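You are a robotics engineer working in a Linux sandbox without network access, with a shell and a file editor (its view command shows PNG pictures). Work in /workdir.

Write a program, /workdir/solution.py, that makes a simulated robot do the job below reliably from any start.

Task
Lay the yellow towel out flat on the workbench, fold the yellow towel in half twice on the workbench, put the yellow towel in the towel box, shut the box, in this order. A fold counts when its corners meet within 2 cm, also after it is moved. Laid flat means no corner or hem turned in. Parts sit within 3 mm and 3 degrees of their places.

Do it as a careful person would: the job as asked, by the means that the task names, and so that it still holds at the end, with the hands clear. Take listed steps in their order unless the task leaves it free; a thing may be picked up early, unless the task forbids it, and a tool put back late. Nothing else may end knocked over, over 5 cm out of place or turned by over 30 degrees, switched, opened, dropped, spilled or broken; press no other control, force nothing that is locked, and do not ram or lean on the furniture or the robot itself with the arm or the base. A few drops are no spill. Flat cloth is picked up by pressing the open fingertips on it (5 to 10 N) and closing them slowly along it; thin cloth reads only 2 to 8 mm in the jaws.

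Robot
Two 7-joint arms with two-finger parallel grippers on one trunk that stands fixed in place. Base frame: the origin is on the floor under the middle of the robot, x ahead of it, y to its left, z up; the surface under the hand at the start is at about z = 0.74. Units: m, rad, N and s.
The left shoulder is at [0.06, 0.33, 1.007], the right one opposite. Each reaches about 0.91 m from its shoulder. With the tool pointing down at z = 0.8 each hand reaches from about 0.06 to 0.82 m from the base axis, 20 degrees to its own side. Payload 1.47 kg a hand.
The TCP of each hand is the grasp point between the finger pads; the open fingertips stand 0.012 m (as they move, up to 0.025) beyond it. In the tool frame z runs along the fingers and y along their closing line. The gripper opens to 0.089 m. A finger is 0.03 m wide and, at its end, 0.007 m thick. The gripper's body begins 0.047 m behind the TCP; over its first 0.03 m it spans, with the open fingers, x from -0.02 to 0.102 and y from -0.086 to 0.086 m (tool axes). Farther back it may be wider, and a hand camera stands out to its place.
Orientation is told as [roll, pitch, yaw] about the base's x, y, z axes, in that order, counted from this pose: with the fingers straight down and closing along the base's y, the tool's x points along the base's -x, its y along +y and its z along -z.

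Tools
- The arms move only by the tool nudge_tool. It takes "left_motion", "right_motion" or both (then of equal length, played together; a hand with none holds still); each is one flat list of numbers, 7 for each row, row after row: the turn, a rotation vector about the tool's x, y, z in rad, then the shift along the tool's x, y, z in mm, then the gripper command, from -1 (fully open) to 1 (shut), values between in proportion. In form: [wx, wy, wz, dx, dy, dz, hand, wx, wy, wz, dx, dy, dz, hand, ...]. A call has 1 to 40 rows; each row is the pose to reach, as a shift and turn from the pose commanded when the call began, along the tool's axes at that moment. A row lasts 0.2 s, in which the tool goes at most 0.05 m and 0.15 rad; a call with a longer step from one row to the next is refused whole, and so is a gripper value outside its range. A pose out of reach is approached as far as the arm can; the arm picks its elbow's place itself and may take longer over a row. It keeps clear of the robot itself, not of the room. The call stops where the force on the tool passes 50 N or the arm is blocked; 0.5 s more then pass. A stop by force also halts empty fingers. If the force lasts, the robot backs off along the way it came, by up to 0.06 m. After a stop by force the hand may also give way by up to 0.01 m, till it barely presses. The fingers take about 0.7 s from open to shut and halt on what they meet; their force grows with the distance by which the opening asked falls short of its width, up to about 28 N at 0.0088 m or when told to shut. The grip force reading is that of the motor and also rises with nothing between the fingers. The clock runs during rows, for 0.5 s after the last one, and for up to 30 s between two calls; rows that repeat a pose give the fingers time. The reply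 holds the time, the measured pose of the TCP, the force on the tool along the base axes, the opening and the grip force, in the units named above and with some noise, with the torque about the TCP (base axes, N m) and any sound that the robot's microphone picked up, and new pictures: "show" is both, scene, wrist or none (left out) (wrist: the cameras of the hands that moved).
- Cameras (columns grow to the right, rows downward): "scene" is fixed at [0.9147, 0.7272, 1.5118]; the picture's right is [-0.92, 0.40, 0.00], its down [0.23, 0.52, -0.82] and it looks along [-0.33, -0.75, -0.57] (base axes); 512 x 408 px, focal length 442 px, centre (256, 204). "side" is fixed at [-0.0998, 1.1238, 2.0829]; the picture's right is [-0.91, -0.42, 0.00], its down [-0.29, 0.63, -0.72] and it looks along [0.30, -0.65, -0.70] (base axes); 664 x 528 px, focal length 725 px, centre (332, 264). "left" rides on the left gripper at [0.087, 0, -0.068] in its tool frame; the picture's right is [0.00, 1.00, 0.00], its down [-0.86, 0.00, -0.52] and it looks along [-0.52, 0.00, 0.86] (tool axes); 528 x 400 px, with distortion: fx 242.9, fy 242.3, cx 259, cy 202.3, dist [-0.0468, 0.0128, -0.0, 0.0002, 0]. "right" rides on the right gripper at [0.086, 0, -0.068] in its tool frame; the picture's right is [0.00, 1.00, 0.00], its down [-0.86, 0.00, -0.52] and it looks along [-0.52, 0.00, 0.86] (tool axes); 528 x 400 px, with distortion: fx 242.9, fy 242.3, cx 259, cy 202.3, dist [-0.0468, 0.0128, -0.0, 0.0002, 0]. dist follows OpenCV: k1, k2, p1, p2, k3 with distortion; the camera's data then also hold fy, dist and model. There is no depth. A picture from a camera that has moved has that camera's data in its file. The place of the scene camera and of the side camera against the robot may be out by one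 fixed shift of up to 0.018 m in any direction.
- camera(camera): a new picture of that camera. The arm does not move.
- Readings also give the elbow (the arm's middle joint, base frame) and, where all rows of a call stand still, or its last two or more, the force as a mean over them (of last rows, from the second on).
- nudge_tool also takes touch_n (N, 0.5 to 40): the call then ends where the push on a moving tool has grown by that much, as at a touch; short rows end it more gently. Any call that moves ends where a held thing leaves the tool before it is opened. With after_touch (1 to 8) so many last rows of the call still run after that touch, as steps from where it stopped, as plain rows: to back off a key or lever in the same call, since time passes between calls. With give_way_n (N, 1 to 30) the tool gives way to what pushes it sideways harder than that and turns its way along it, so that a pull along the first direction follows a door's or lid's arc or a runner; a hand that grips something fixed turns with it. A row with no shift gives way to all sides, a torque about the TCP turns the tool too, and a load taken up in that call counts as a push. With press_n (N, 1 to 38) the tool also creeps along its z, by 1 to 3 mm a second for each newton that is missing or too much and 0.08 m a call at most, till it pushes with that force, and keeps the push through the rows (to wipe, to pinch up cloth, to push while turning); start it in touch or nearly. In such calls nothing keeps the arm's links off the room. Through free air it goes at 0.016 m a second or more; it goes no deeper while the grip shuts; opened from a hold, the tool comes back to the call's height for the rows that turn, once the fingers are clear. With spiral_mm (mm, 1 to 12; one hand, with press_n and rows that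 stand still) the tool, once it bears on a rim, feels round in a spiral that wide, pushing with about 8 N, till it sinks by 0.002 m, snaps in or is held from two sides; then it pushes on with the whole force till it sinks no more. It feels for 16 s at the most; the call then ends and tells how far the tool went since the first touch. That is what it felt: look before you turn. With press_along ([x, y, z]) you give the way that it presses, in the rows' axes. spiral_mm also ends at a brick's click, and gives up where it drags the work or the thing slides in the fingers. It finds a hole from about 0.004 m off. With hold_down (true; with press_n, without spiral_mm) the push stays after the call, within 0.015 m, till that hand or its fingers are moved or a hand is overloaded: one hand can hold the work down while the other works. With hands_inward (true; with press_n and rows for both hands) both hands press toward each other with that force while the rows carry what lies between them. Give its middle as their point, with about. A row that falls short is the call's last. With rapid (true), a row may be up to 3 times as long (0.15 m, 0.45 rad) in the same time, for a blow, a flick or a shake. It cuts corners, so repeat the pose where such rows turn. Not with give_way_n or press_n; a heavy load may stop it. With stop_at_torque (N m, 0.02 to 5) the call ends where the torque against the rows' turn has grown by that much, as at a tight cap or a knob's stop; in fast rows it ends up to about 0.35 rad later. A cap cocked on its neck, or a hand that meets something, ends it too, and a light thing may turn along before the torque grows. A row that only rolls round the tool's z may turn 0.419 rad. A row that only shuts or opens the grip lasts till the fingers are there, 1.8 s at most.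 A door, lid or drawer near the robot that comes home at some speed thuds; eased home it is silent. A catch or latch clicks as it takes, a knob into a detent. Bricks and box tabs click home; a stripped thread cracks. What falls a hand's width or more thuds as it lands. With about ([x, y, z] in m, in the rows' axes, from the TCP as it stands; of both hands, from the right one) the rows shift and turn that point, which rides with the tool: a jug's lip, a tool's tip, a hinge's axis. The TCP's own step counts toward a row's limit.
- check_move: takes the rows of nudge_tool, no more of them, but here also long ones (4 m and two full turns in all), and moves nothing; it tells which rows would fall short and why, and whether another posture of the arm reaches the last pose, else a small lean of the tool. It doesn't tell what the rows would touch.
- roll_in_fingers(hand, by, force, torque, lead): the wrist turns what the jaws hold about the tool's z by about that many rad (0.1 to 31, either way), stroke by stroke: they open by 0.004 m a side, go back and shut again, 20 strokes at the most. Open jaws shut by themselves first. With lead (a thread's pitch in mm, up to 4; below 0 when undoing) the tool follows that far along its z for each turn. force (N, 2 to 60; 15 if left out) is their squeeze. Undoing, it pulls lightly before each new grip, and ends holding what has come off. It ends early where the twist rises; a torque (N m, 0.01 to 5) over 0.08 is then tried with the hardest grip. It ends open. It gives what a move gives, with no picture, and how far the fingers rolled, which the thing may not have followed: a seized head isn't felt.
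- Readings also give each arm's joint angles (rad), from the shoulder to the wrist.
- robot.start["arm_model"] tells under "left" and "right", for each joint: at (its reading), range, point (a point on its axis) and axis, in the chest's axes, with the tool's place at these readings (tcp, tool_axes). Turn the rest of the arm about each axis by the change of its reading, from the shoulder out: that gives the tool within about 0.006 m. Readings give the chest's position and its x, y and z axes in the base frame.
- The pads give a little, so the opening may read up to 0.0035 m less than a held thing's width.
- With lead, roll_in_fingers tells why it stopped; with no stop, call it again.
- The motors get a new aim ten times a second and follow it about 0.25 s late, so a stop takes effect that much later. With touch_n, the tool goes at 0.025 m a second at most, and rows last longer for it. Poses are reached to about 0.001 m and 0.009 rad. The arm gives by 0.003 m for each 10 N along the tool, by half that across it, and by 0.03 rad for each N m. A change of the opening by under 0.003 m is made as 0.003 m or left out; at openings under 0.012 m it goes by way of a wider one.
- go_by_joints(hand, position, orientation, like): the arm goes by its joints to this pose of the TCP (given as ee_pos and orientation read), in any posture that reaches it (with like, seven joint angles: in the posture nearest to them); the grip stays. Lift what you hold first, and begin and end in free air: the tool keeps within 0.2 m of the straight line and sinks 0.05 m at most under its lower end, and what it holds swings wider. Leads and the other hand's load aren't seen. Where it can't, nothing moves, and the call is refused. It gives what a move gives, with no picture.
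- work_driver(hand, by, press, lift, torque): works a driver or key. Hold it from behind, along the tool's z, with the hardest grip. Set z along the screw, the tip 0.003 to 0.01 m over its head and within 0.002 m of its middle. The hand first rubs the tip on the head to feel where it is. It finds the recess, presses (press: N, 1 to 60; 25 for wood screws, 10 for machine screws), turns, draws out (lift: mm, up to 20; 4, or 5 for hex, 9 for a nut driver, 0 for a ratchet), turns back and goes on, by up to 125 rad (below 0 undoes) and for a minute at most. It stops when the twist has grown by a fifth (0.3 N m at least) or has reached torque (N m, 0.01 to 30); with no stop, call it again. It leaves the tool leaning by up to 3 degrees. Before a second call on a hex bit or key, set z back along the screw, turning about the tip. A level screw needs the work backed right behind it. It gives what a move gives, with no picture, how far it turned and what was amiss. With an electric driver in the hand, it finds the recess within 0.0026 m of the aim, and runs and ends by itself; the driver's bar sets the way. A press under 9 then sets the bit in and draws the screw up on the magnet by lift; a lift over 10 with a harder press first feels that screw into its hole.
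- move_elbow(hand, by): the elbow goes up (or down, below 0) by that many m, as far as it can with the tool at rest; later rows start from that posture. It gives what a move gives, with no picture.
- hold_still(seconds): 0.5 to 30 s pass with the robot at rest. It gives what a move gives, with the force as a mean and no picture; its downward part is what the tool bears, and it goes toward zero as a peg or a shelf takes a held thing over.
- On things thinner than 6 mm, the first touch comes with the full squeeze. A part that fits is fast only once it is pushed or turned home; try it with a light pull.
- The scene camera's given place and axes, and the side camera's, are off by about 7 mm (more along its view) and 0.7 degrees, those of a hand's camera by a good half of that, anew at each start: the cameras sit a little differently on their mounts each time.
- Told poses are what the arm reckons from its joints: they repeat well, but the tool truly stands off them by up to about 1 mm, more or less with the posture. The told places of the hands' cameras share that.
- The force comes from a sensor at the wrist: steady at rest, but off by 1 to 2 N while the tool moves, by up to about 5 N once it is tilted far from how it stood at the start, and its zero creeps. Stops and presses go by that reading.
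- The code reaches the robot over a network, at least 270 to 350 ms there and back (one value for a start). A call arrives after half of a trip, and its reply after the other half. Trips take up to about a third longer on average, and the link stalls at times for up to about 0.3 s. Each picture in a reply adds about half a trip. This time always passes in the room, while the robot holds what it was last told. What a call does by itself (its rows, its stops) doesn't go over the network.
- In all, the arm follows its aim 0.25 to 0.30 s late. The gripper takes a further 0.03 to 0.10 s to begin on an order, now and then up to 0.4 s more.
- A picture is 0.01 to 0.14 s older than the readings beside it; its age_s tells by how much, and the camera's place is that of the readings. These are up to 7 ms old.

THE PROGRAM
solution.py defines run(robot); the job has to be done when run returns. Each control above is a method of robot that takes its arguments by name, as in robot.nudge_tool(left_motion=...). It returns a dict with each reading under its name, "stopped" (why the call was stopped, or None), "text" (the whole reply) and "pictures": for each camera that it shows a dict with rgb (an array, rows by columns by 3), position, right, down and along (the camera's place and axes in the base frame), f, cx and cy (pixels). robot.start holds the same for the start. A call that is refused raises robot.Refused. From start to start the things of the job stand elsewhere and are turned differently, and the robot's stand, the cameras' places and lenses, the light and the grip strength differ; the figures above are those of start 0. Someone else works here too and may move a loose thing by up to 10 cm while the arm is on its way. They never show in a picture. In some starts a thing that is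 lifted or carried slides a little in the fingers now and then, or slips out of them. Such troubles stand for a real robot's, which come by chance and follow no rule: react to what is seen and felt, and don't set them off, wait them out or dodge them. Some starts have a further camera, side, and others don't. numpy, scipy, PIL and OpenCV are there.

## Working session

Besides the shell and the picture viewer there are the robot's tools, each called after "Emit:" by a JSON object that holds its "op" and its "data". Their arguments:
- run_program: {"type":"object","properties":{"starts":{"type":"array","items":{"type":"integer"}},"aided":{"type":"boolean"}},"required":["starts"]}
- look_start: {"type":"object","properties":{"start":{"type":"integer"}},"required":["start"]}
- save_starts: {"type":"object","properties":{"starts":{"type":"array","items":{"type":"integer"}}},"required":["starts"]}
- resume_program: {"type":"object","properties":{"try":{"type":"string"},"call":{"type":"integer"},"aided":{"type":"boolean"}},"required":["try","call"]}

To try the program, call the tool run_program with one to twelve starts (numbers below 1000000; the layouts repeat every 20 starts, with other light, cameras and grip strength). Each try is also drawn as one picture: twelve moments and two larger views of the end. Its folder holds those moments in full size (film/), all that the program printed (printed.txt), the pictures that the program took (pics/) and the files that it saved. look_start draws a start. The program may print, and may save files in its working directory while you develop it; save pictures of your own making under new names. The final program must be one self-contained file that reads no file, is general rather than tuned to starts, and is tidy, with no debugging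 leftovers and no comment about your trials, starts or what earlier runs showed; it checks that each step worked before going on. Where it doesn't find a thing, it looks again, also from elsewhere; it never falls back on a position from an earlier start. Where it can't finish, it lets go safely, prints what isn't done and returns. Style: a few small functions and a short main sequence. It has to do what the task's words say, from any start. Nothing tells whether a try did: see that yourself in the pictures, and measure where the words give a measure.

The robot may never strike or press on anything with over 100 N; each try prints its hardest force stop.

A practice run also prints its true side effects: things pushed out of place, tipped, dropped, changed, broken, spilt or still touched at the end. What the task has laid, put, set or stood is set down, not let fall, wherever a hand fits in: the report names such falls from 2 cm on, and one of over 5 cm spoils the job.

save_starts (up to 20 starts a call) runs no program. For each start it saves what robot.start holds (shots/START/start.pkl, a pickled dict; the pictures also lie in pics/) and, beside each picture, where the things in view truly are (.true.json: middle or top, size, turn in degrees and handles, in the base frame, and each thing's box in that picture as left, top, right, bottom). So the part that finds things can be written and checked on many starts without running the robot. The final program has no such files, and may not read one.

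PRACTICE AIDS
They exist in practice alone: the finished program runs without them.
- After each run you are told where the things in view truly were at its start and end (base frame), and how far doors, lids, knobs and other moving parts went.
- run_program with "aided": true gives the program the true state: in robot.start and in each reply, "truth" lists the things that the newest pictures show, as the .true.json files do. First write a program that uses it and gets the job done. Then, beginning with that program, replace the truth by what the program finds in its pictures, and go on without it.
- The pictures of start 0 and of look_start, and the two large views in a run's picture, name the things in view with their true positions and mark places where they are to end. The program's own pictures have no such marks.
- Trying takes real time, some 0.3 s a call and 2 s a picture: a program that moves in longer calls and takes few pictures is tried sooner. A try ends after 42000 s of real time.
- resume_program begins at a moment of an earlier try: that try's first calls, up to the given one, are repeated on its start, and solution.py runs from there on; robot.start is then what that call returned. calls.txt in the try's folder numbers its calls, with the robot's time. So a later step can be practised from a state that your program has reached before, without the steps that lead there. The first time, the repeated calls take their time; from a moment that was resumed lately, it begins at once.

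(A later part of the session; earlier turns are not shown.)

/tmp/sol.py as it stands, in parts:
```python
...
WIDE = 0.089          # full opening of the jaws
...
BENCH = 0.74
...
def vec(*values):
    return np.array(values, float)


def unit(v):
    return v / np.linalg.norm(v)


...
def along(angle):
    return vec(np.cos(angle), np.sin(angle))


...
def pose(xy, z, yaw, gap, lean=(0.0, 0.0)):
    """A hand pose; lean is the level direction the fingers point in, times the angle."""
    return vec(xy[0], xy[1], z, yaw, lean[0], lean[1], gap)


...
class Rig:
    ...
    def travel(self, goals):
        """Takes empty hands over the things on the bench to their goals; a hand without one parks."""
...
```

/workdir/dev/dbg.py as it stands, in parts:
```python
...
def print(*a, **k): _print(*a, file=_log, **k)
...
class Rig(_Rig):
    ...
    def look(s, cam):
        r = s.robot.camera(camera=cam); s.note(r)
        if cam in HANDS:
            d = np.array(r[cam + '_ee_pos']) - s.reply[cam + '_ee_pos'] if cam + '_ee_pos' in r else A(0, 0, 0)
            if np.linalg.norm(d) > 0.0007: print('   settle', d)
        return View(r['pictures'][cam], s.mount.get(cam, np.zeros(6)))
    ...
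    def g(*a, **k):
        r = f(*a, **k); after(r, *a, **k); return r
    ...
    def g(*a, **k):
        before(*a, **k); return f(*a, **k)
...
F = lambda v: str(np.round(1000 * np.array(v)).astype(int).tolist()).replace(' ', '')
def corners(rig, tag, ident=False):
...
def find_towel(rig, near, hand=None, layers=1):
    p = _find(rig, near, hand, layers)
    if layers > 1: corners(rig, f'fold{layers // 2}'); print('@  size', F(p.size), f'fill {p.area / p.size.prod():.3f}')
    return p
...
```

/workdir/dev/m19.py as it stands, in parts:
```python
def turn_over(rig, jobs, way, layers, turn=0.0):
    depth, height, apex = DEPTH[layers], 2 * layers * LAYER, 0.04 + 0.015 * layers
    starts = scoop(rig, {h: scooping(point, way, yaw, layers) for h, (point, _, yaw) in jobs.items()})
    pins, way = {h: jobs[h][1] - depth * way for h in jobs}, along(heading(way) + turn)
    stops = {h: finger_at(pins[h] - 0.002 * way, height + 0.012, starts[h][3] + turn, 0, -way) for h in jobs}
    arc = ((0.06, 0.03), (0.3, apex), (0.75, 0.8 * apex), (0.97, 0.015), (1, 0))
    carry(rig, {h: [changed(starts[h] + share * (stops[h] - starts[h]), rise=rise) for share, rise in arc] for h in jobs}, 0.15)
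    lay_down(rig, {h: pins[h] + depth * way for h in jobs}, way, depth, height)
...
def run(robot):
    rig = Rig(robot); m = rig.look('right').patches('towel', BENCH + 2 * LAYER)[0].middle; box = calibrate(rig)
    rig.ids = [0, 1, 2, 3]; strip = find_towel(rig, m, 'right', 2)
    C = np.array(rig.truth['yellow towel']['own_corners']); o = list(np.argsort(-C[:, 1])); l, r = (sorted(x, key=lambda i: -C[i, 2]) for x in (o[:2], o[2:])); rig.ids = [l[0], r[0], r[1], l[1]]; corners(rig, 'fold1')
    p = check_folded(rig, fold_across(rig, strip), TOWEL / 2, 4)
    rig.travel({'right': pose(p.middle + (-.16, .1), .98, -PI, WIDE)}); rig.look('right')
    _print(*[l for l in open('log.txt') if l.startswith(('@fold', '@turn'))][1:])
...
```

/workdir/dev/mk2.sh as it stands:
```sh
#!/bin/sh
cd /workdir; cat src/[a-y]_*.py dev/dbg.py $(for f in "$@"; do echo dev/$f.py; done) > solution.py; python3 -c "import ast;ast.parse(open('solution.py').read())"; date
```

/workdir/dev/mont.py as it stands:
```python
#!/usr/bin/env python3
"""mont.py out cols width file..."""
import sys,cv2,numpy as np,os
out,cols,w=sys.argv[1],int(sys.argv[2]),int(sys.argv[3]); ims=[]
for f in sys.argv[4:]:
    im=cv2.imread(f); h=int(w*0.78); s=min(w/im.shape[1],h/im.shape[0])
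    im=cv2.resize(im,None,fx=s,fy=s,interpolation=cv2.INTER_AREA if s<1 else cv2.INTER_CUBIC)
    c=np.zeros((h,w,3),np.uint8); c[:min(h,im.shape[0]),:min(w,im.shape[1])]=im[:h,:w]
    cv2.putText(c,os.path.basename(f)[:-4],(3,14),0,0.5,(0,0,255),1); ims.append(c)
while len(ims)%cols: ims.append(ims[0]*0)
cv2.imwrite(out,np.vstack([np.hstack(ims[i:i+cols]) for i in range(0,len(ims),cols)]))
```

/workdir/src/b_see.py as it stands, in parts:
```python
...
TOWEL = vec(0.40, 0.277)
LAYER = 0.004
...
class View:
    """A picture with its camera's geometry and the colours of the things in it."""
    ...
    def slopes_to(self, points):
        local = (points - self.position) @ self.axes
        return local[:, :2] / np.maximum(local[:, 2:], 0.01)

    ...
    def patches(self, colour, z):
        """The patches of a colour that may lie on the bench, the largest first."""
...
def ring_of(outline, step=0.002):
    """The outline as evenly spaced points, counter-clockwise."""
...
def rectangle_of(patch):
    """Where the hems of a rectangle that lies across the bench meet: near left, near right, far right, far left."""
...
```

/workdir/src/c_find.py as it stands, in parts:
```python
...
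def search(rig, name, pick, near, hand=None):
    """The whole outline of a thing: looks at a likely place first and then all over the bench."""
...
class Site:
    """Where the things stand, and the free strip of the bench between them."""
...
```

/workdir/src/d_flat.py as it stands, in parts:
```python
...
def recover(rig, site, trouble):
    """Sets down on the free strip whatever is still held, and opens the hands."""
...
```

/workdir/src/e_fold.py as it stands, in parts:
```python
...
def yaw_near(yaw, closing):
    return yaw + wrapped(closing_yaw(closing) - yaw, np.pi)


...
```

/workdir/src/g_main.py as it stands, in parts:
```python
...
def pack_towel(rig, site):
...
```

Emit:
{"op": "resume_program", "data": {"try": "087_start133", "call": 103, "aided": true}}

```text
start 133: the program ran to its end; ended at 314 s after 25 calls; force stops 0; side effects: none; picture: runs/092_start133/film.png
truly, at the start (base frame, m): yellow towel middle [0.692, 0.226, 0.762], its own corners [[0.713, 0.169, 0.76], [0.803, 0.28, 0.796], [0.606, 0.324, 0.776], [0.585, 0.146, 0.747]], 33% lying open; workbench top [0.597, -0.195, 0.74], turned -90.0 degrees; towel box top [0.417, -0.535, 0.745], turned -90.0 degrees; towel box lid middle [0.346, 0.171, 0.757], turned 175.0 degrees
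truly, at the end (base frame, m): yellow towel middle [0.524, -0.064, 0.752], its own corners [[0.594, 0.029, 0.762], [0.584, 0.025, 0.765], [0.592, 0.028, 0.743], [0.595, 0.032, 0.748]], 28% lying open; workbench top [0.597, -0.195, 0.74], turned -90.0 degrees; towel box top [0.417, -0.535, 0.745], turned -90.0 degrees; towel box lid middle [0.346, 0.206, 0.757], turned -180.0 degrees; drip tray middle [0.692, 0.223, 0.754], turned -96.0 degrees
@fold1  A2 [2,4,5] B2-B1 [8,7,6] zA1 2 top 19 t=286
 @turn 20 -0.0
 @fold2  A2 [3,4,5] B2 [2,1,19] B1 [-8,-3,22] MAX 13 zA1 0 top 31 t=310
```

Emit:
{"op": "resume_program", "data": {"try": "087_start129", "call": 93, "aided": true}}

```text
start 129: the program ran to its end; ended at 301 s after 25 calls; force stops 0; side effects: none; picture: runs/093_start129/film.png
truly, at the start (base frame, m): yellow towel middle [0.571, 0.186, 0.762], its own corners [[0.602, 0.134, 0.76], [0.67, 0.261, 0.796], [0.468, 0.267, 0.776], [0.481, 0.088, 0.747]], 33% lying open; workbench top [0.597, -0.195, 0.74], turned -90.0 degrees; towel box top [0.417, -0.535, 0.745], turned -90.0 degrees; towel box lid middle [0.344, 0.198, 0.757], turned 0.0 degrees; drip tray middle [0.571, 0.183, 0.754], turned -86.0 degrees
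truly, at the end (base frame, m): yellow towel middle [0.51, -0.056, 0.753], its own corners [[0.583, 0.036, 0.76], [0.573, 0.032, 0.764], [0.583, 0.032, 0.743], [0.58, 0.035, 0.752]], 28% lying open; workbench top [0.597, -0.195, 0.74], turned -90.0 degrees; towel box top [0.417, -0.535, 0.745], turned -90.0 degrees; towel box lid middle [0.344, 0.198, 0.757], turned 0.0 degrees; drip tray middle [0.571, 0.183, 0.754], turned -86.0 degrees
@fold1  A2 [-7,3,16] B2-B1 [6,11,4] zA1 0 top 16 t=275
 @turn 16 -0.0
 @fold2  A2 [-3,3,9] B2 [0,4,17] B1 [-10,0,21] MAX 11 zA1 0 top 36 t=298
```

```bash
cd /workdir && python3 dev/top.py 2 .757 2000 380 520 $(for d in runs/09[0-3]_*; do ls $d/pics/*right.png | tail -1; done)
```

```text
(no output)
```

View /workdir/v/m.png

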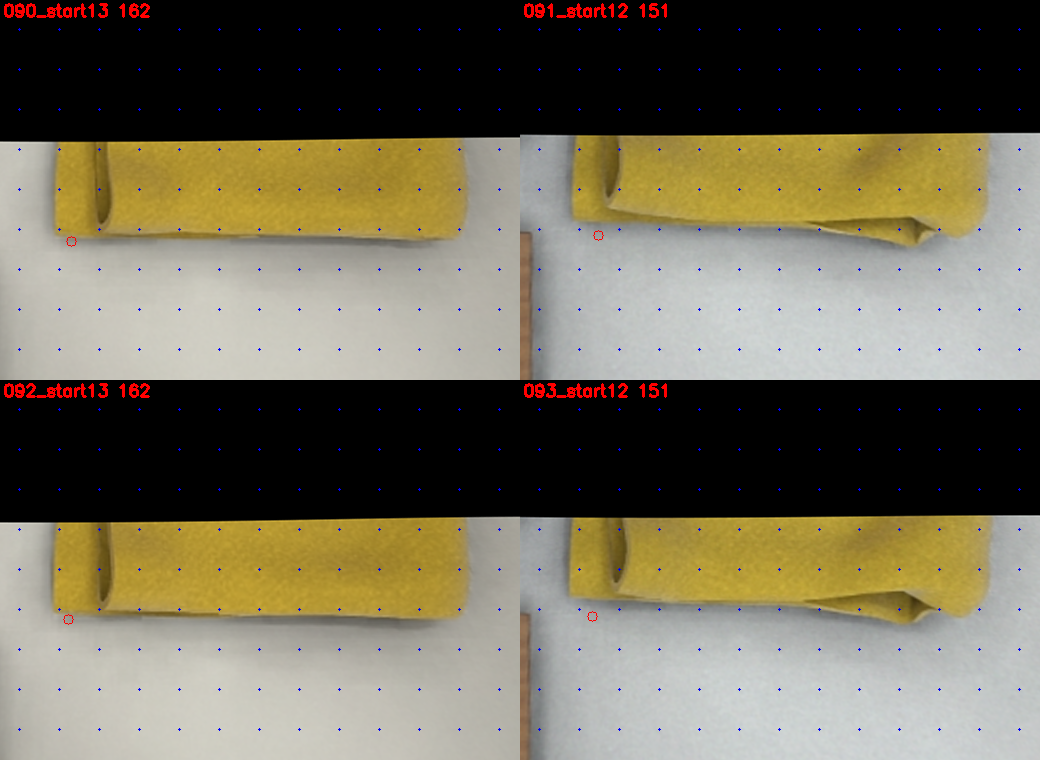

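```bash
cd /workdir; sed -i 's/pose(p.middle + (-.16, .1), .98/pose(p.middle + (-.09, .1), .98/' dev/m19.py; echo "FROM_HEM = .09" >> dev/m19.py; dev/mk2.sh m19
```

```text
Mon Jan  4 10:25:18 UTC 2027
```

Emit:
{"op": "resume_program", "data": {"try": "087_start133", "call": 103, "aided": true}}

```text
start 133: the program ran to its end; ended at 314 s after 25 calls; force stops 0; side effects: none; picture: runs/094_start133/film.png
truly, at the start (base frame, m): yellow towel middle [0.692, 0.226, 0.762], its own corners [[0.713, 0.169, 0.76], [0.803, 0.28, 0.796], [0.606, 0.324, 0.776], [0.585, 0.146, 0.747]], 33% lying open; workbench top [0.597, -0.195, 0.74], turned -90.0 degrees; towel box top [0.417, -0.535, 0.745], turned -90.0 degrees; towel box lid middle [0.346, 0.171, 0.757], turned 175.0 degrees
truly, at the end (base frame, m): yellow towel middle [0.521, -0.062, 0.752], its own corners [[0.588, 0.03, 0.763], [0.581, 0.025, 0.767], [0.589, 0.028, 0.743], [0.591, 0.032, 0.748]], 28% lying open; workbench top [0.597, -0.195, 0.74], turned -90.0 degrees; towel box top [0.417, -0.535, 0.745], turned -90.0 degrees; towel box lid middle [0.346, 0.206, 0.757], turned -180.0 degrees; drip tray middle [0.692, 0.223, 0.754], turned -96.0 degrees
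@fold1  A2 [2,4,5] B2-B1 [8,7,6] zA1 2 top 19 t=286
 @turn 20 -0.0
 @fold2  A2 [2,4,5] B2 [-1,2,20] B1 [-8,-3,24] MAX 12 zA1 0 top 29 t=311
```

Emit:
{"op": "resume_program", "data": {"try": "087_start129", "call": 93, "aided": true}}

```text
start 129: the program ran to its end; ended at 302 s after 25 calls; force stops 0; side effects: none; picture: runs/095_start129/film.png
truly, at the start (base frame, m): yellow towel middle [0.571, 0.186, 0.762], its own corners [[0.602, 0.134, 0.76], [0.67, 0.261, 0.796], [0.468, 0.267, 0.776], [0.481, 0.088, 0.747]], 33% lying open; workbench top [0.597, -0.195, 0.74], turned -90.0 degrees; towel box top [0.417, -0.535, 0.745], turned -90.0 degrees; towel box lid middle [0.344, 0.198, 0.757], turned 0.0 degrees; drip tray middle [0.571, 0.183, 0.754], turned -86.0 degrees
truly, at the end (base frame, m): yellow towel middle [0.504, -0.053, 0.752], its own corners [[0.581, 0.028, 0.762], [0.573, 0.026, 0.766], [0.58, 0.036, 0.743], [0.575, 0.04, 0.755]], 28% lying open; workbench top [0.597, -0.195, 0.74], turned -90.0 degrees; towel box top [0.417, -0.535, 0.745], turned -90.0 degrees; towel box lid middle [0.344, 0.198, 0.757], turned 0.0 degrees; drip tray middle [0.571, 0.183, 0.754], turned -86.0 degrees
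@fold1  A2 [-7,3,16] B2-B1 [6,11,4] zA1 0 top 16 t=275
 @turn 16 -0.0
 @fold2  A2 [-5,4,12] B2 [1,-8,19] B1 [-7,-10,23] MAX 14 zA1 0 top 31 t=299
```

```bash
cd /workdir && python3 dev/top.py 2 .757 2000 380 520 $(for d in runs/09[45]_*; do ls $d/pics/*right.png | tail -1; done)
```

```text
(no output)
```

View /workdir/v/m.png

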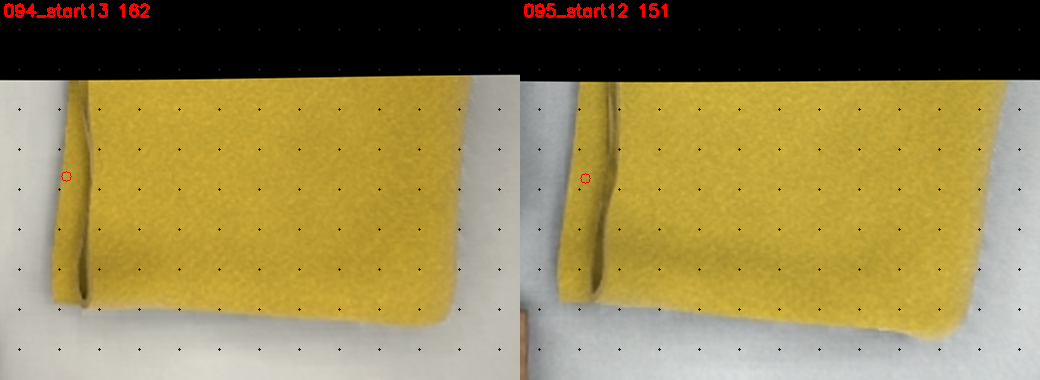

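```bash
cd /workdir && cat > dev/m20.py <<'E'
LATE = 2000; CYC = [0]
def fold_across(rig, patch):
    near_left, near_right, right, left = rectangle_of(patch)
    across = unit(left - right); down = vec(-across[1], across[0])
    slant = (near_left - left + near_right - right) @ across
    hem = RNG[0].choice([.07, .095] if slant > 0 else [.035, .06])
    out, aside = ((ring_of(patch.outline) - right) @ np.array([-across, down]).T).T
    e = out[abs(aside - hem) < 0.015].max()
    e = np.mean(out[(abs(aside - hem) < 0.015) & (out > -.04)])
    print('@hem', F([slant, hem, e]))
    turn_over(rig, {"right": (right + hem * down - e * across, left + hem * down + e * across, -np.pi)}, across, 2)
    return patch.middle + across * TOWEL[0] / 4
_cc = check_corners
def check_corners(rig, patch, opening, floor, *a):
    r = _cc(rig, patch, opening, floor, *a)
    u, v = along(opening), along(opening - np.pi / 2)
    c = max(patch.outline, key=lambda xy: xy @ (u - v)); yaw = yaw_near(-1.25 * np.pi, v if not floor else u)
    rig.travel({'right': pose(c + .01 * (v - u) - .086 * along(yaw + PI), .93, yaw, WIDE)})
    pic = rig.robot.camera(camera='right')['pictures']['right']; w = View(pic, rig.mount['right'])
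    X, Y = np.mgrid[0:160, 0:160] / 2000; P = c + (.025 - X.reshape(-1, 1)) * u + (Y.reshape(-1, 1) - .025) * v
    sl = w.slopes_to(np.column_stack([P, np.full(len(P), BENCH + floor + .015)]))
    uv = cv2.projectPoints(np.column_stack([sl, np.ones(len(sl))]), np.zeros(3), np.zeros(3), w.lens, w.dist)[0].reshape(160, 160, 2).astype(np.float32)
    cv2.imwrite(f'crease{CYC[0]}{"x" if floor else "b"}.png', cv2.remap(np.asarray(pic['rgb'], np.uint8), uv[..., 0], uv[..., 1], cv2.INTER_CUBIC)[..., ::-1])
    return r
RNG = [None]
def run(robot):
    rig = Rig(robot); site = Site(rig); RNG[0] = np.random.default_rng(int(robot.start['pictures']['scene']['rgb'].sum()))
    for k in range(12):
        if rig.reply['time_s'] > LATE - 170: break
        CYC[0] = k
        try: pack_towel(rig, site); rig.look('right'); corners(rig, 'boxend')
        except Trouble as trouble: recover(rig, site, trouble)
        except Late: break
    rig.travel({})
E
cat > dev/m16.py <<'E'
def run(robot):
    rig = Rig(robot); m = rig.look('right').patches('towel', BENCH + 2 * LAYER)[0].middle; site = Site(rig); RNG[0] = np.random.default_rng(0)
    rig.ids = [3, 0, 1, 2]
    for n in 'make_room smooth_corners lay_flat'.split(): globals()[n] = lambda *a: None
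    globals()['fold_lengthwise'] = lambda *a: find_towel(rig, m, 'right', 2)
    pack_towel(rig, site); rig.look('right'); corners(rig, 'boxend')
E
dev/mk2.sh m12 m20 m16
```

```text
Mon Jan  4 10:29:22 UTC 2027
```

Emit:
{"op": "resume_program", "data": {"try": "087_start129", "call": 93, "aided": true}}

```text
start 129: the program ran to its end; ended at 435 s after 84 calls; force stops 0; side effects: none; picture: runs/096_start129/film.png
truly, at the start (base frame, m): yellow towel middle [0.571, 0.186, 0.762], its own corners [[0.602, 0.134, 0.76], [0.67, 0.261, 0.796], [0.468, 0.267, 0.776], [0.481, 0.088, 0.747]], 33% lying open; workbench top [0.597, -0.195, 0.74], turned -90.0 degrees; towel box top [0.417, -0.535, 0.745], turned -90.0 degrees; towel box lid middle [0.344, 0.198, 0.757], turned 0.0 degrees; drip tray middle [0.571, 0.183, 0.754], turned -86.0 degrees
truly, at the end (base frame, m): yellow towel middle [0.417, -0.527, 0.758], its own corners [[0.511, -0.601, 0.761], [0.513, -0.59, 0.766], [0.499, -0.602, 0.748], [0.512, -0.593, 0.752]], 27% lying open; workbench top [0.597, -0.195, 0.74], turned -90.0 degrees; towel box top [0.417, -0.535, 0.745], turned -90.0 degrees; towel box lid middle [0.344, 0.198, 0.757], turned 0.0 degrees; towel box middle [0.417, -0.535, 0.767], turned -90.0 degrees
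```

```bash
cd /workdir && grep "^@" runs/096_*/log.txt | cut -c1-120; python3 dev/mont.py v/m.png 2 300 runs/096_*/crease*.png
```

```text
@cycle [58,69]
@fold1  A2 [-7,3,16] B2-B1 [6,11,4] zA1 0 top 16 t=286
@  size [413,153] fill 0.900
@hem [16,95,-6]
@  jaws [8]
@  jaws end [8]
@fold2  A2 [-4,3,10] B2 [1,1,18] B1 [-8,0,23] MAX 9 zA1 0 top 33 t=310
@  size [204,157] fill 0.921
@  probe bench 15.0 reach [29,32,30,29]
@  probe bench 14.2 reach [7,10,8,7]
@  probe bench 13.7 reach [12,8,13,4]
@  meet True
@fold2  A2 [-5,4,9] B2 [2,3,16] B1 [-7,4,21] MAX 9 zA1 0 top 33 t=354
@  size [201,160] fill 0.921
@  jaws [18]
@  jaws end [12]
@box    A2 [-10,13,4] B2 [-2,10,14] B1 [-15,12,19] MAX 19 zA1 5 top 41 t=394
@  probe box 14.5 reach [25,38,35,37]
@  probe box 13.7 reach [3,16,13,15]
@  probe box 13.6 reach [14,4,12,-1]
@  meet True
@boxend A2 [-9,13,4] B2 [-1,12,13] B1 [-12,14,18] MAX 18 zA1 5 top 39 t=434
```

View /workdir/v/m.png

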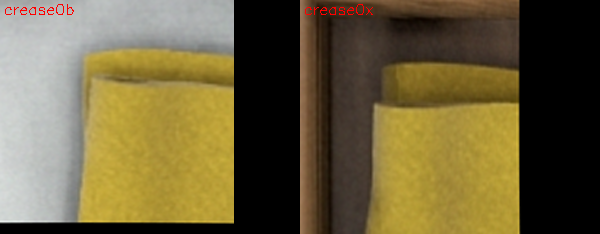

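```bash
cd /workdir; dev/mk2.sh m12 m20
```

```text
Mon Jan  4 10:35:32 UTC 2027
```

Emit:
{"op": "run_program", "data": {"starts": [112,113,114,115,117,118,119,122,124,127,130,131], "aided": true}}

```text
start 112: the program ran to its end; ended at 1968 s after 745 calls; force stops 0; side effects: none; picture: runs/097_start112/film.png
truly, at the start (base frame, m): yellow towel middle [0.738, 0.248, 0.762], its own corners [[0.79, 0.215, 0.76], [0.793, 0.359, 0.796], [0.61, 0.273, 0.776], [0.703, 0.119, 0.747]], 33% lying open; workbench top [0.697, -0.145, 0.74], turned -90.0 degrees; towel box top [0.517, -0.485, 0.745], turned -90.0 degrees; towel box lid middle [0.471, 0.198, 0.757], turned -7.0 degrees; drip tray middle [0.74, 0.245, 0.754], turned -59.0 degrees
truly, at the end (base frame, m): yellow towel middle [0.554, -0.119, 0.747], its own corners [[0.641, 0.071, 0.743], [0.622, 0.077, 0.743], [0.609, -0.313, 0.744], [0.612, -0.305, 0.759]], 53% lying open; workbench top [0.697, -0.145, 0.74], turned -90.0 degrees; towel box top [0.517, -0.485, 0.745], turned -90.0 degrees; towel box lid middle [0.471, 0.256, 0.757], turned 1.0 degrees; towel box middle [0.517, -0.485, 0.767], turned -90.0 degrees

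start 113: the program ran to its end; ended at 2008 s after 757 calls; force stops 0; side effects: none; picture: runs/097_start113/film.png
truly, at the start (base frame, m): yellow towel middle [0.692, 0.226, 0.762], its own corners [[0.713, 0.169, 0.76], [0.803, 0.28, 0.796], [0.606, 0.324, 0.776], [0.585, 0.146, 0.747]], 33% lying open; workbench top [0.597, -0.195, 0.74], turned -90.0 degrees; towel box top [0.417, -0.535, 0.745], turned -90.0 degrees; towel box lid middle [0.346, 0.171, 0.757], turned 175.0 degrees; drip tray middle [0.692, 0.223, 0.754], turned -96.0 degrees; towel box middle [0.417, -0.535, 0.767], turned -90.0 degrees
truly, at the end (base frame, m): yellow towel middle [0.448, -0.154, 0.743], its own corners [[0.307, -0.359, 0.744], [0.578, -0.354, 0.743], [0.58, 0.045, 0.743], [0.306, 0.03, 0.755]], 100% lying open; workbench top [0.597, -0.195, 0.74], turned -90.0 degrees; towel box top [0.417, -0.535, 0.745], turned -90.0 degrees; towel box lid middle [0.345, 0.206, 0.757], turned 179.0 degrees; towel box middle [0.417, -0.535, 0.767], turned -90.0 degrees

start 114: the program ran to its end; ended at 2008 s after 709 calls; force stops 0; side effects: none; picture: runs/097_start114/film.png
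truly, at the start (base frame, m): yellow towel middle [0.602, 0.137, 0.762], its own corners [[0.633, 0.084, 0.76], [0.702, 0.21, 0.796], [0.5, 0.218, 0.776], [0.511, 0.039, 0.747]], 32% lying open; workbench top [0.647, -0.245, 0.74], turned -90.0 degrees; towel box top [0.467, -0.585, 0.745], turned -90.0 degrees; towel box lid middle [0.377, 0.119, 0.757], turned -2.0 degrees; drip tray middle [0.603, 0.133, 0.754], turned -86.0 degrees
truly, at the end (base frame, m): yellow towel middle [0.436, -0.216, 0.743], its own corners [[0.297, -0.011, 0.743], [0.568, -0.017, 0.743], [0.57, -0.413, 0.743], [0.292, -0.403, 0.743]], 100% lying open; workbench top [0.647, -0.245, 0.74], turned -90.0 degrees; towel box top [0.467, -0.585, 0.745], turned -90.0 degrees; towel box lid middle [0.377, 0.156, 0.757], turned 1.0 degrees; towel box middle [0.467, -0.585, 0.767], turned -90.0 degrees

start 115: the program ran to its end; ended at 2131 s after 799 calls; force stops 0; side effects: none; picture: runs/097_start115/film.png
truly, at the start (base frame, m): yellow towel middle [0.669, 0.32, 0.762], its own corners [[0.697, 0.266, 0.76], [0.773, 0.388, 0.796], [0.572, 0.408, 0.776], [0.573, 0.228, 0.747]], 32% lying open; workbench top [0.697, -0.145, 0.74], turned -90.0 degrees; towel box top [0.517, -0.485, 0.745], turned -90.0 degrees; towel box lid middle [0.423, 0.242, 0.757], turned -7.0 degrees; drip tray middle [0.669, 0.317, 0.754], turned -89.0 degrees; towel box middle [0.517, -0.485, 0.767], turned -90.0 degrees
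truly, at the end (base frame, m): yellow towel middle [0.498, -0.461, 0.77], its own corners [[0.481, -0.38, 0.743], [0.59, -0.543, 0.748], [0.603, -0.546, 0.748], [0.604, -0.55, 0.757]], 28% lying open; workbench top [0.697, -0.145, 0.74], turned -90.0 degrees; towel box top [0.517, -0.485, 0.745], turned -90.0 degrees; towel box lid middle [0.424, 0.255, 0.757], turned 1.0 degrees; towel box middle [0.517, -0.485, 0.767], turned -90.0 degrees

start 117: the program ran to its end; ended at 2033 s after 722 calls; force stops 0; side effects: none; picture: runs/097_start117/film.png
truly, at the start (base frame, m): yellow towel middle [0.717, 0.131, 0.762], its own corners [[0.72, 0.07, 0.76], [0.839, 0.151, 0.796], [0.663, 0.25, 0.776], [0.591, 0.086, 0.747]], 33% lying open; workbench top [0.647, -0.295, 0.74], turned -90.0 degrees; towel box top [0.467, -0.635, 0.745], turned -90.0 degrees; towel box lid middle [0.422, 0.105, 0.757], turned -2.0 degrees
truly, at the end (base frame, m): yellow towel middle [0.375, -0.273, 0.749], its own corners [[0.315, -0.053, 0.743], [0.557, -0.149, 0.743], [0.246, -0.324, 0.746], [0.43, -0.402, 0.745]], 63% lying open; workbench top [0.647, -0.295, 0.74], turned -90.0 degrees; towel box top [0.467, -0.635, 0.745], turned -90.0 degrees; towel box lid middle [0.422, 0.105, 0.757], turned -2.0 degrees; towel box middle [0.467, -0.635, 0.767], turned -90.0 degrees

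start 118: the program ran to its end; ended at 1946 s after 715 calls; force stops 0; side effects: none; picture: runs/097_start118/film.png
truly, at the start (base frame, m): yellow towel middle [0.695, 0.134, 0.762], its own corners [[0.699, 0.074, 0.76], [0.817, 0.156, 0.796], [0.639, 0.253, 0.776], [0.57, 0.087, 0.747]], 32% lying open; workbench top [0.647, -0.245, 0.74], turned -90.0 degrees; towel box top [0.467, -0.585, 0.745], turned -90.0 degrees; towel box lid middle [0.415, 0.118, 0.757], turned 3.0 degrees; drip tray middle [0.694, 0.131, 0.754], turned -112.0 degrees
truly, at the end (base frame, m): yellow towel middle [0.464, -0.577, 0.76], its own corners [[0.557, -0.642, 0.76], [0.551, -0.649, 0.768], [0.558, -0.646, 0.748], [0.557, -0.646, 0.754]], 26% lying open; workbench top [0.647, -0.245, 0.74], turned -90.0 degrees; towel box top [0.467, -0.585, 0.745], turned -90.0 degrees; towel box lid middle [0.416, 0.153, 0.757], turned 0.0 degrees; towel box middle [0.467, -0.585, 0.767], turned -90.0 degrees

start 119: the program ran to its end; ended at 1989 s after 728 calls; force stops 0; side effects: none; picture: runs/097_start119/film.png
truly, at the start (base frame, m): yellow towel middle [0.633, 0.241, 0.762], its own corners [[0.671, 0.193, 0.76], [0.721, 0.328, 0.796], [0.52, 0.307, 0.776], [0.557, 0.132, 0.747]], 32% lying open; workbench top [0.597, -0.195, 0.74], turned -90.0 degrees; towel box top [0.417, -0.535, 0.745], turned -90.0 degrees; towel box lid middle [0.374, 0.197, 0.757], turned -1.0 degrees; drip tray middle [0.634, 0.238, 0.754], turned -78.0 degrees; towel box middle [0.417, -0.535, 0.767], turned -90.0 degrees
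truly, at the end (base frame, m): yellow towel middle [0.44, -0.54, 0.759], its own corners [[0.509, -0.606, 0.748], [0.534, -0.597, 0.748], [0.532, -0.603, 0.764], [0.532, -0.595, 0.774]], 26% lying open; workbench top [0.597, -0.195, 0.74], turned -90.0 degrees; towel box top [0.417, -0.535, 0.745], turned -90.0 degrees; towel box lid middle [0.374, 0.197, 0.757], turned -1.0 degrees; towel box middle [0.417, -0.535, 0.767], turned -90.0 degrees

start 122: the program ran to its end; ended at 1960 s after 729 calls; force stops 0; side effects: none; picture: runs/097_start122/film.png
truly, at the start (base frame, m): yellow towel middle [0.661, 0.245, 0.762], its own corners [[0.702, 0.2, 0.76], [0.741, 0.339, 0.796], [0.543, 0.301, 0.776], [0.594, 0.129, 0.747]], 32% lying open; workbench top [0.597, -0.195, 0.74], turned -90.0 degrees; towel box top [0.417, -0.535, 0.745], turned -90.0 degrees; towel box lid middle [0.359, 0.148, 0.757], turned -172.0 degrees
truly, at the end (base frame, m): yellow towel middle [0.408, -0.528, 0.758], its own corners [[0.49, -0.603, 0.75], [0.503, -0.586, 0.748], [0.499, -0.6, 0.758], [0.509, -0.591, 0.756]], 25% lying open; workbench top [0.597, -0.195, 0.74], turned -90.0 degrees; towel box top [0.417, -0.535, 0.745], turned -90.0 degrees; towel box lid middle [0.36, 0.206, 0.757], turned -180.0 degrees; towel box middle [0.417, -0.535, 0.767], turned -90.0 degrees

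start 124: the program ran to its end; ended at 1867 s after 661 calls; force stops 0; side effects: none; picture: runs/097_start124/film.png
truly, at the start (base frame, m): yellow towel middle [0.7, 0.128, 0.762], its own corners [[0.749, 0.092, 0.76], [0.762, 0.235, 0.796], [0.574, 0.162, 0.776], [0.656, 0.002, 0.747]], 32% lying open; workbench top [0.647, -0.245, 0.74], turned -90.0 degrees; towel box top [0.467, -0.585, 0.745], turned -90.0 degrees; towel box lid middle [0.42, 0.114, 0.757], turned 9.0 degrees; drip tray middle [0.702, 0.125, 0.754], turned -63.0 degrees; towel box middle [0.467, -0.585, 0.767], turned -90.0 degrees
truly, at the end (base frame, m): yellow towel middle [0.459, -0.561, 0.767], its own corners [[0.438, -0.487, 0.743], [0.571, -0.625, 0.748], [0.568, -0.639, 0.752], [0.553, -0.647, 0.757]], 30% lying open; workbench top [0.647, -0.245, 0.74], turned -90.0 degrees; towel box top [0.467, -0.585, 0.745], turned -90.0 degrees; towel box lid middle [0.421, 0.155, 0.757], turned 1.0 degrees; towel box middle [0.467, -0.585, 0.767], turned -90.0 degrees

start 127: the program ran to its end; ended at 1893 s after 711 calls; force stops 0; side effects: none; picture: runs/097_start127/film.png
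truly, at the start (base frame, m): yellow towel middle [0.705, 0.293, 0.762], its own corners [[0.748, 0.25, 0.76], [0.782, 0.39, 0.796], [0.585, 0.345, 0.776], [0.642, 0.175, 0.747]], 32% lying open; workbench top [0.647, -0.145, 0.74], turned -90.0 degrees; towel box top [0.467, -0.485, 0.745], turned -90.0 degrees; towel box lid middle [0.405, 0.227, 0.757], turned -8.0 degrees; drip tray middle [0.706, 0.29, 0.754], turned -71.0 degrees; towel box middle [0.467, -0.485, 0.767], turned -90.0 degrees
truly, at the end (base frame, m): yellow towel middle [0.462, -0.479, 0.757], its own corners [[0.56, -0.544, 0.756], [0.556, -0.55, 0.762], [0.548, -0.552, 0.748], [0.558, -0.546, 0.749]], 27% lying open; workbench top [0.647, -0.145, 0.74], turned -90.0 degrees; towel box top [0.467, -0.485, 0.745], turned -90.0 degrees; towel box lid middle [0.405, 0.255, 0.757], turned 0.0 degrees; towel box middle [0.467, -0.485, 0.767], turned -90.0 degrees

start 130: the program ran to its end; ended at 2004 s after 758 calls; force stops 0; side effects: none; picture: runs/097_start130/film.png
truly, at the start (base frame, m): yellow towel middle [0.705, 0.164, 0.762], its own corners [[0.698, 0.103, 0.76], [0.829, 0.163, 0.796], [0.672, 0.29, 0.776], [0.574, 0.14, 0.747]], 33% lying open; workbench top [0.697, -0.195, 0.74], turned -90.0 degrees; towel box top [0.517, -0.535, 0.745], turned -90.0 degrees; towel box lid middle [0.436, 0.186, 0.757], turned -2.0 degrees; drip tray middle [0.703, 0.161, 0.754], turned -123.0 degrees; towel box middle [0.517, -0.535, 0.767], turned -90.0 degrees
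truly, at the end (base frame, m): yellow towel middle [0.517, -0.141, 0.75], its own corners [[0.675, -0.027, 0.743], [0.523, 0.042, 0.744], [0.347, -0.314, 0.75], [0.49, -0.173, 0.75]], 54% lying open; workbench top [0.697, -0.195, 0.74], turned -90.0 degrees; towel box top [0.517, -0.535, 0.745], turned -90.0 degrees; towel box lid middle [0.44, 0.279, 0.757], turned 0.0 degrees; towel box middle [0.517, -0.535, 0.767], turned -90.0 degrees

start 131: the program ran to its end; ended at 2026 s after 758 calls; force stops 0; side effects: none; picture: runs/097_start131/film.png
truly, at the start (base frame, m): yellow towel middle [0.607, 0.361, 0.762], its own corners [[0.636, 0.308, 0.76], [0.709, 0.431, 0.796], [0.507, 0.446, 0.776], [0.513, 0.267, 0.747]], 32% lying open; workbench top [0.597, -0.095, 0.74], turned -90.0 degrees; towel box top [0.417, -0.435, 0.745], turned -90.0 degrees; towel box lid middle [0.339, 0.215, 0.757], turned 167.0 degrees; drip tray middle [0.607, 0.358, 0.754], turned -88.0 degrees
truly, at the end (base frame, m): yellow towel middle [0.396, -0.078, 0.752], its own corners [[0.579, 0.067, 0.743], [0.315, 0.096, 0.759], [0.327, -0.244, 0.743], [0.361, -0.238, 0.743]], 58% lying open; workbench top [0.597, -0.095, 0.74], turned -90.0 degrees; towel box top [0.417, -0.435, 0.745], turned -90.0 degrees; towel box lid middle [0.338, 0.306, 0.757], turned 180.0 degrees; towel box middle [0.417, -0.435, 0.767], turned -90.0 degrees; drip tray middle [0.607, 0.358, 0.754], turned -88.0 degrees
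```

```bash
cd /workdir; cat > dev/hem.py <<'E'
import glob,re,sys,cv2,os,numpy as np
R=[];n=W=0
for run in sys.argv[1:]:
  for f in sorted(glob.glob(f'/workdir/runs/{run}_*/log.txt')):
    for k,c in enumerate(open(f).read().split('@cycle')[1:]):
        n+='@fold1' in c; W+='first fold' in c
        m=re.search(r'@hem (\S+)',c)
        if not m: continue
        s,h,e=eval(m[1])[:3]; g=lambda t:[[int(x) for x in re.findall(r'-?\d+',re.sub(r'[AB][12]','',l))] for l in re.findall('@'+t+r' +(A2.*MAX \d+)',c)]
        R.append(dict(d=os.path.dirname(f),k=k,s=s,h=h,e=e,f2=g('fold2'),bx=g('box'),end=g('boxend'),meet=''.join('Y' if x=='True' else 'n' for x in re.findall(r'meet (\w+)',c)),j=re.findall(r'jaws (?:end )?\[(\d+)\]',c),tr=[t[:14] for t in re.findall('Trying again: (.*)',c.split('@hem')[1])]))
print(n,'fold1',W,'W')
R.sort(key=lambda r:(r['h'],r['s'])); ims=[]
for i,r in enumerate(R):
    f=lambda v:f'{v[0]},{v[1]}|{v[3]},{v[4]}|{v[6]},{v[7]},{v[8]} M{v[9]}'
    print(i,r['d'][-3:],r['k'],f"s{r['s']} h{r['h']} e{r['e']}",f(r['f2'][0]) if r['f2'] else '-','>',f(r['end'][0]) if r['end'] else '-',r['meet'],','.join(r['j']),*r['tr'])
    p=[cv2.imread(f"{r['d']}/crease{r['k']}{x}.png") if os.path.exists(f"{r['d']}/crease{r['k']}{x}.png") else np.zeros((160,160,3),np.uint8) for x in 'bx']
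    im=np.vstack([x[20:130,20:140] for x in p]); cv2.putText(im,f"{i} h{r['h']}",(3,12),0,.45,(0,0,255),1); ims.append(im)
while len(ims)%12: ims.append(ims[0]*0)
cv2.imwrite('/workdir/v/m.png',np.vstack([np.hstack(ims[i:i+12]) for i in range(0,len(ims),12)]))
E
python3 dev/hem.py 097
```

```text
52 fold1 6 W
0 127 1 s-33 h35 e3 3,4|0,13|-2,6,18 M13 > 3,2|0,12|-1,11,14 M12 YY 11,7,17,13
1 119 0 s-31 h35 e6 8,2|12,16|11,1,21 M20 > 2,7|3,16|6,6,20 M16 nY 10,10,16,12
2 112 3 s-28 h35 e4 -5,3|2,12|0,10,17 M12 > -6,8|4,10|4,12,14 M13 YY 9,8,18,14
3 115 3 s-28 h35 e3 -3,4|-3,7|-4,-5,23 M12 > 0,-2|-5,9|-4,-3,21 M12 YY 9,8,17,13
4 112 5 s-27 h35 e2 -1,3|-5,20|-4,7,17 M21 > - n 8,8,11 a layer of the
5 115 4 s-26 h35 e3 -1,3|1,15|-3,15,21 M15 > - Y 12,9,16,13 the towel does
6 124 4 s-23 h35 e2 -3,2|1,0|-4,0,19 M5 > - Y 11,8,14 a layer of the
7 127 2 s-21 h35 e3 -3,1|2,-9|0,-32,20 M33 > -8,11|-4,2|-4,-12,20 M23 nn 14,13,17,13
8 112 4 s-19 h35 e4 2,2|2,-2|-1,-4,18 M7 > 0,11|-2,7|-6,11,15 M13 YY 10,8,16,14
9 130 2 s-19 h35 e3 -1,2|0,4|-5,7,24 M9 > - Y 12,9,14,12 the towel does
10 117 3 s-18 h35 e1 -2,0|-8,2|0,-6,19 M11 > -6,7|-11,11|-3,8,19 M16 YY 10,9,16,12
11 119 1 s-16 h35 e1 -10,-8|-1,9|1,-2,19 M19 > - n 12,12,15 a layer of the
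12 117 1 s-15 h35 e1 -7,3|-1,10|-13,14,13 M19 > - n 11,9,14,12 the towel does
13 113 1 s-14 h35 e2 2,-3|-10,0|-1,-7,17 M12 > 2,-5|-13,8|-4,5,19 M20 YY 10,10,18,14
14 122 5 s-9 h35 e1 -6,0|6,-8|-12,1,14 M20 > -17,13|-3,9|-12,19,6 M22 Yn 9,9,16,13
15 122 3 s-26 h60 e1 -1,1|-7,8|-8,3,17 M11 > -1,-3|-5,7|-7,8,17 M13 YY 8,8,18,14
16 131 1 s-25 h60 e6 1,-2|-7,12|-2,-2,20 M16 > - n 9,9,16 a layer of the
17 124 1 s-24 h60 e4 0,2|3,10|2,-4,21 M14 > - Y 9,7,14 a layer of the
18 130 4 s-24 h60 e4 -3,1|-2,3|-8,-3,18 M9 > -8,8|-4,3|-5,0,19 M11 YY 8,8,18,14
19 113 3 s-21 h60 e5 5,-5|5,-1|3,-6,16 M7 > 0,6|2,6|3,3,18 M6 YY 8,8,20,15
20 117 0 s-20 h60 e2 -6,4|5,11|-1,7,15 M13 > -11,11|3,12|6,10,13 M17 YY 9,9,20,13
21 119 2 s-20 h60 e4 -1,-4|0,9|2,1,20 M13 > -5,-2|-6,13|-4,14,14 M16 YY 9,8,17,13
22 130 3 s-19 h60 e2 -3,-1|3,-2|4,-1,19 M7 > -6,7|0,3|-2,7,17 M9 YY 9,9,17,14
23 113 2 s-18 h60 e2 -16,-4|1,3|0,-2,18 M18 > -19,-3|5,3|10,4,11 M30 nn 10,8,17,13
24 115 2 s-18 h60 e5 -1,1|-4,-1|-2,-3,19 M4 > 0,10|-3,6|0,5,17 M10 YY 13,12,16,14
25 119 3 s-16 h60 e4 2,-5|5,-10|0,-20,19 M20 > - Y 8,7,15,13 the corners of
26 124 2 s10 h70 e-4 -1,-4|-11,5|-3,-20,25 M26 > 0,-2|-9,10|5,-6,21 M21 nn 9,9,16,13
27 114 1 s15 h70 e-6 0,4|-1,1|-5,7,17 M9 > -3,11|-1,11|-6,16,13 M17 YY 11,10,17,14
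28 112 2 s16 h70 e-6 -1,2|1,9|6,0,20 M10 > -6,7|2,9|1,7,18 M9 YY 10,9,17,13
29 118 2 s18 h70 e-7 0,3|-4,10|-6,10,18 M12 > -1,29|2,33|1,36,10 M36 Yn 13,12,14,12
30 122 2 s18 h70 e-6 1,5|-4,9|-12,13,18 M18 > -3,11|-5,12|-12,21,11 M24 Yn 13,9,16,13
31 115 0 s19 h70 e-9 -4,7|-3,-3|5,0,20 M11 > -9,10|-9,6|0,10,18 M13 Yn 10,9,18,13
32 127 4 s20 h70 e-8 -3,4|-4,9|1,-6,18 M16 > -6,10|-8,12|-2,8,14 M14 Yn 9,8,15,13
33 112 1 s21 h70 e-8 1,2|3,8|1,1,18 M9 > -2,9|0,11|-3,9,17 M11 YY 13,13,17,13
34 131 3 s21 h70 e-3 -3,-6|-4,-2|1,-20,20 M20 > 4,-3|10,-3|21,-16,16 M26 nn 9,8,14,14
35 118 4 s22 h70 e-6 2,-4|1,-4|3,-9,20 M9 > - Y 14,12,17 a layer of the
36 131 0 s22 h70 e-8 -3,-2|3,4|-2,-3,20 M9 > -3,6|6,3|18,-4,18 M23 Yn 8,8,16,14
37 127 0 s27 h70 e-8 -1,-3|-2,-1|-1,-5,19 M5 > -8,0|-8,0|0,-3,21 M9 Yn 9,8,16,14
38 131 2 s14 h95 e-3 -4,-2|2,9|-1,2,16 M13 > -6,-1|2,11|7,4,17 M14 Yn 9,8,16,13
39 118 0 s15 h95 e-5 -1,0|1,6|2,0,27 M6 > - Y 9,9,15,12 the box is now
40 113 0 s18 h95 e-4 -3,-3|-5,1|-2,-15,21 M16 > -5,12|-6,12|0,-4,19 M17 Yn 10,8,18,14
41 131 4 s19 h95 e-4 12,-6|4,2|8,-17,18 M19 > 11,-3|5,0|14,-19,19 M24 nn 8,8,17,13
42 124 0 s20 h95 e-9 -10,3|7,1|4,-1,19 M17 > -11,10|15,9|17,7,7 M28 Yn 10,9,16,13
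43 122 1 s23 h95 e-11 3,7|0,-2|-3,-6,24 M14 > 1,13|-1,3|-8,3,21 M13 Yn 10,10,15,13
44 115 1 s26 h95 e-7 2,-8|-12,-8|5,-11,20 M17 > -  11,10 the layers of 
45 130 1 s30 h95 e-8 -9,-5|-11,-10|-6,-9,24 M15 > -14,1|-13,-4|3,-4,20 M18 nn 8,8,14,13
```

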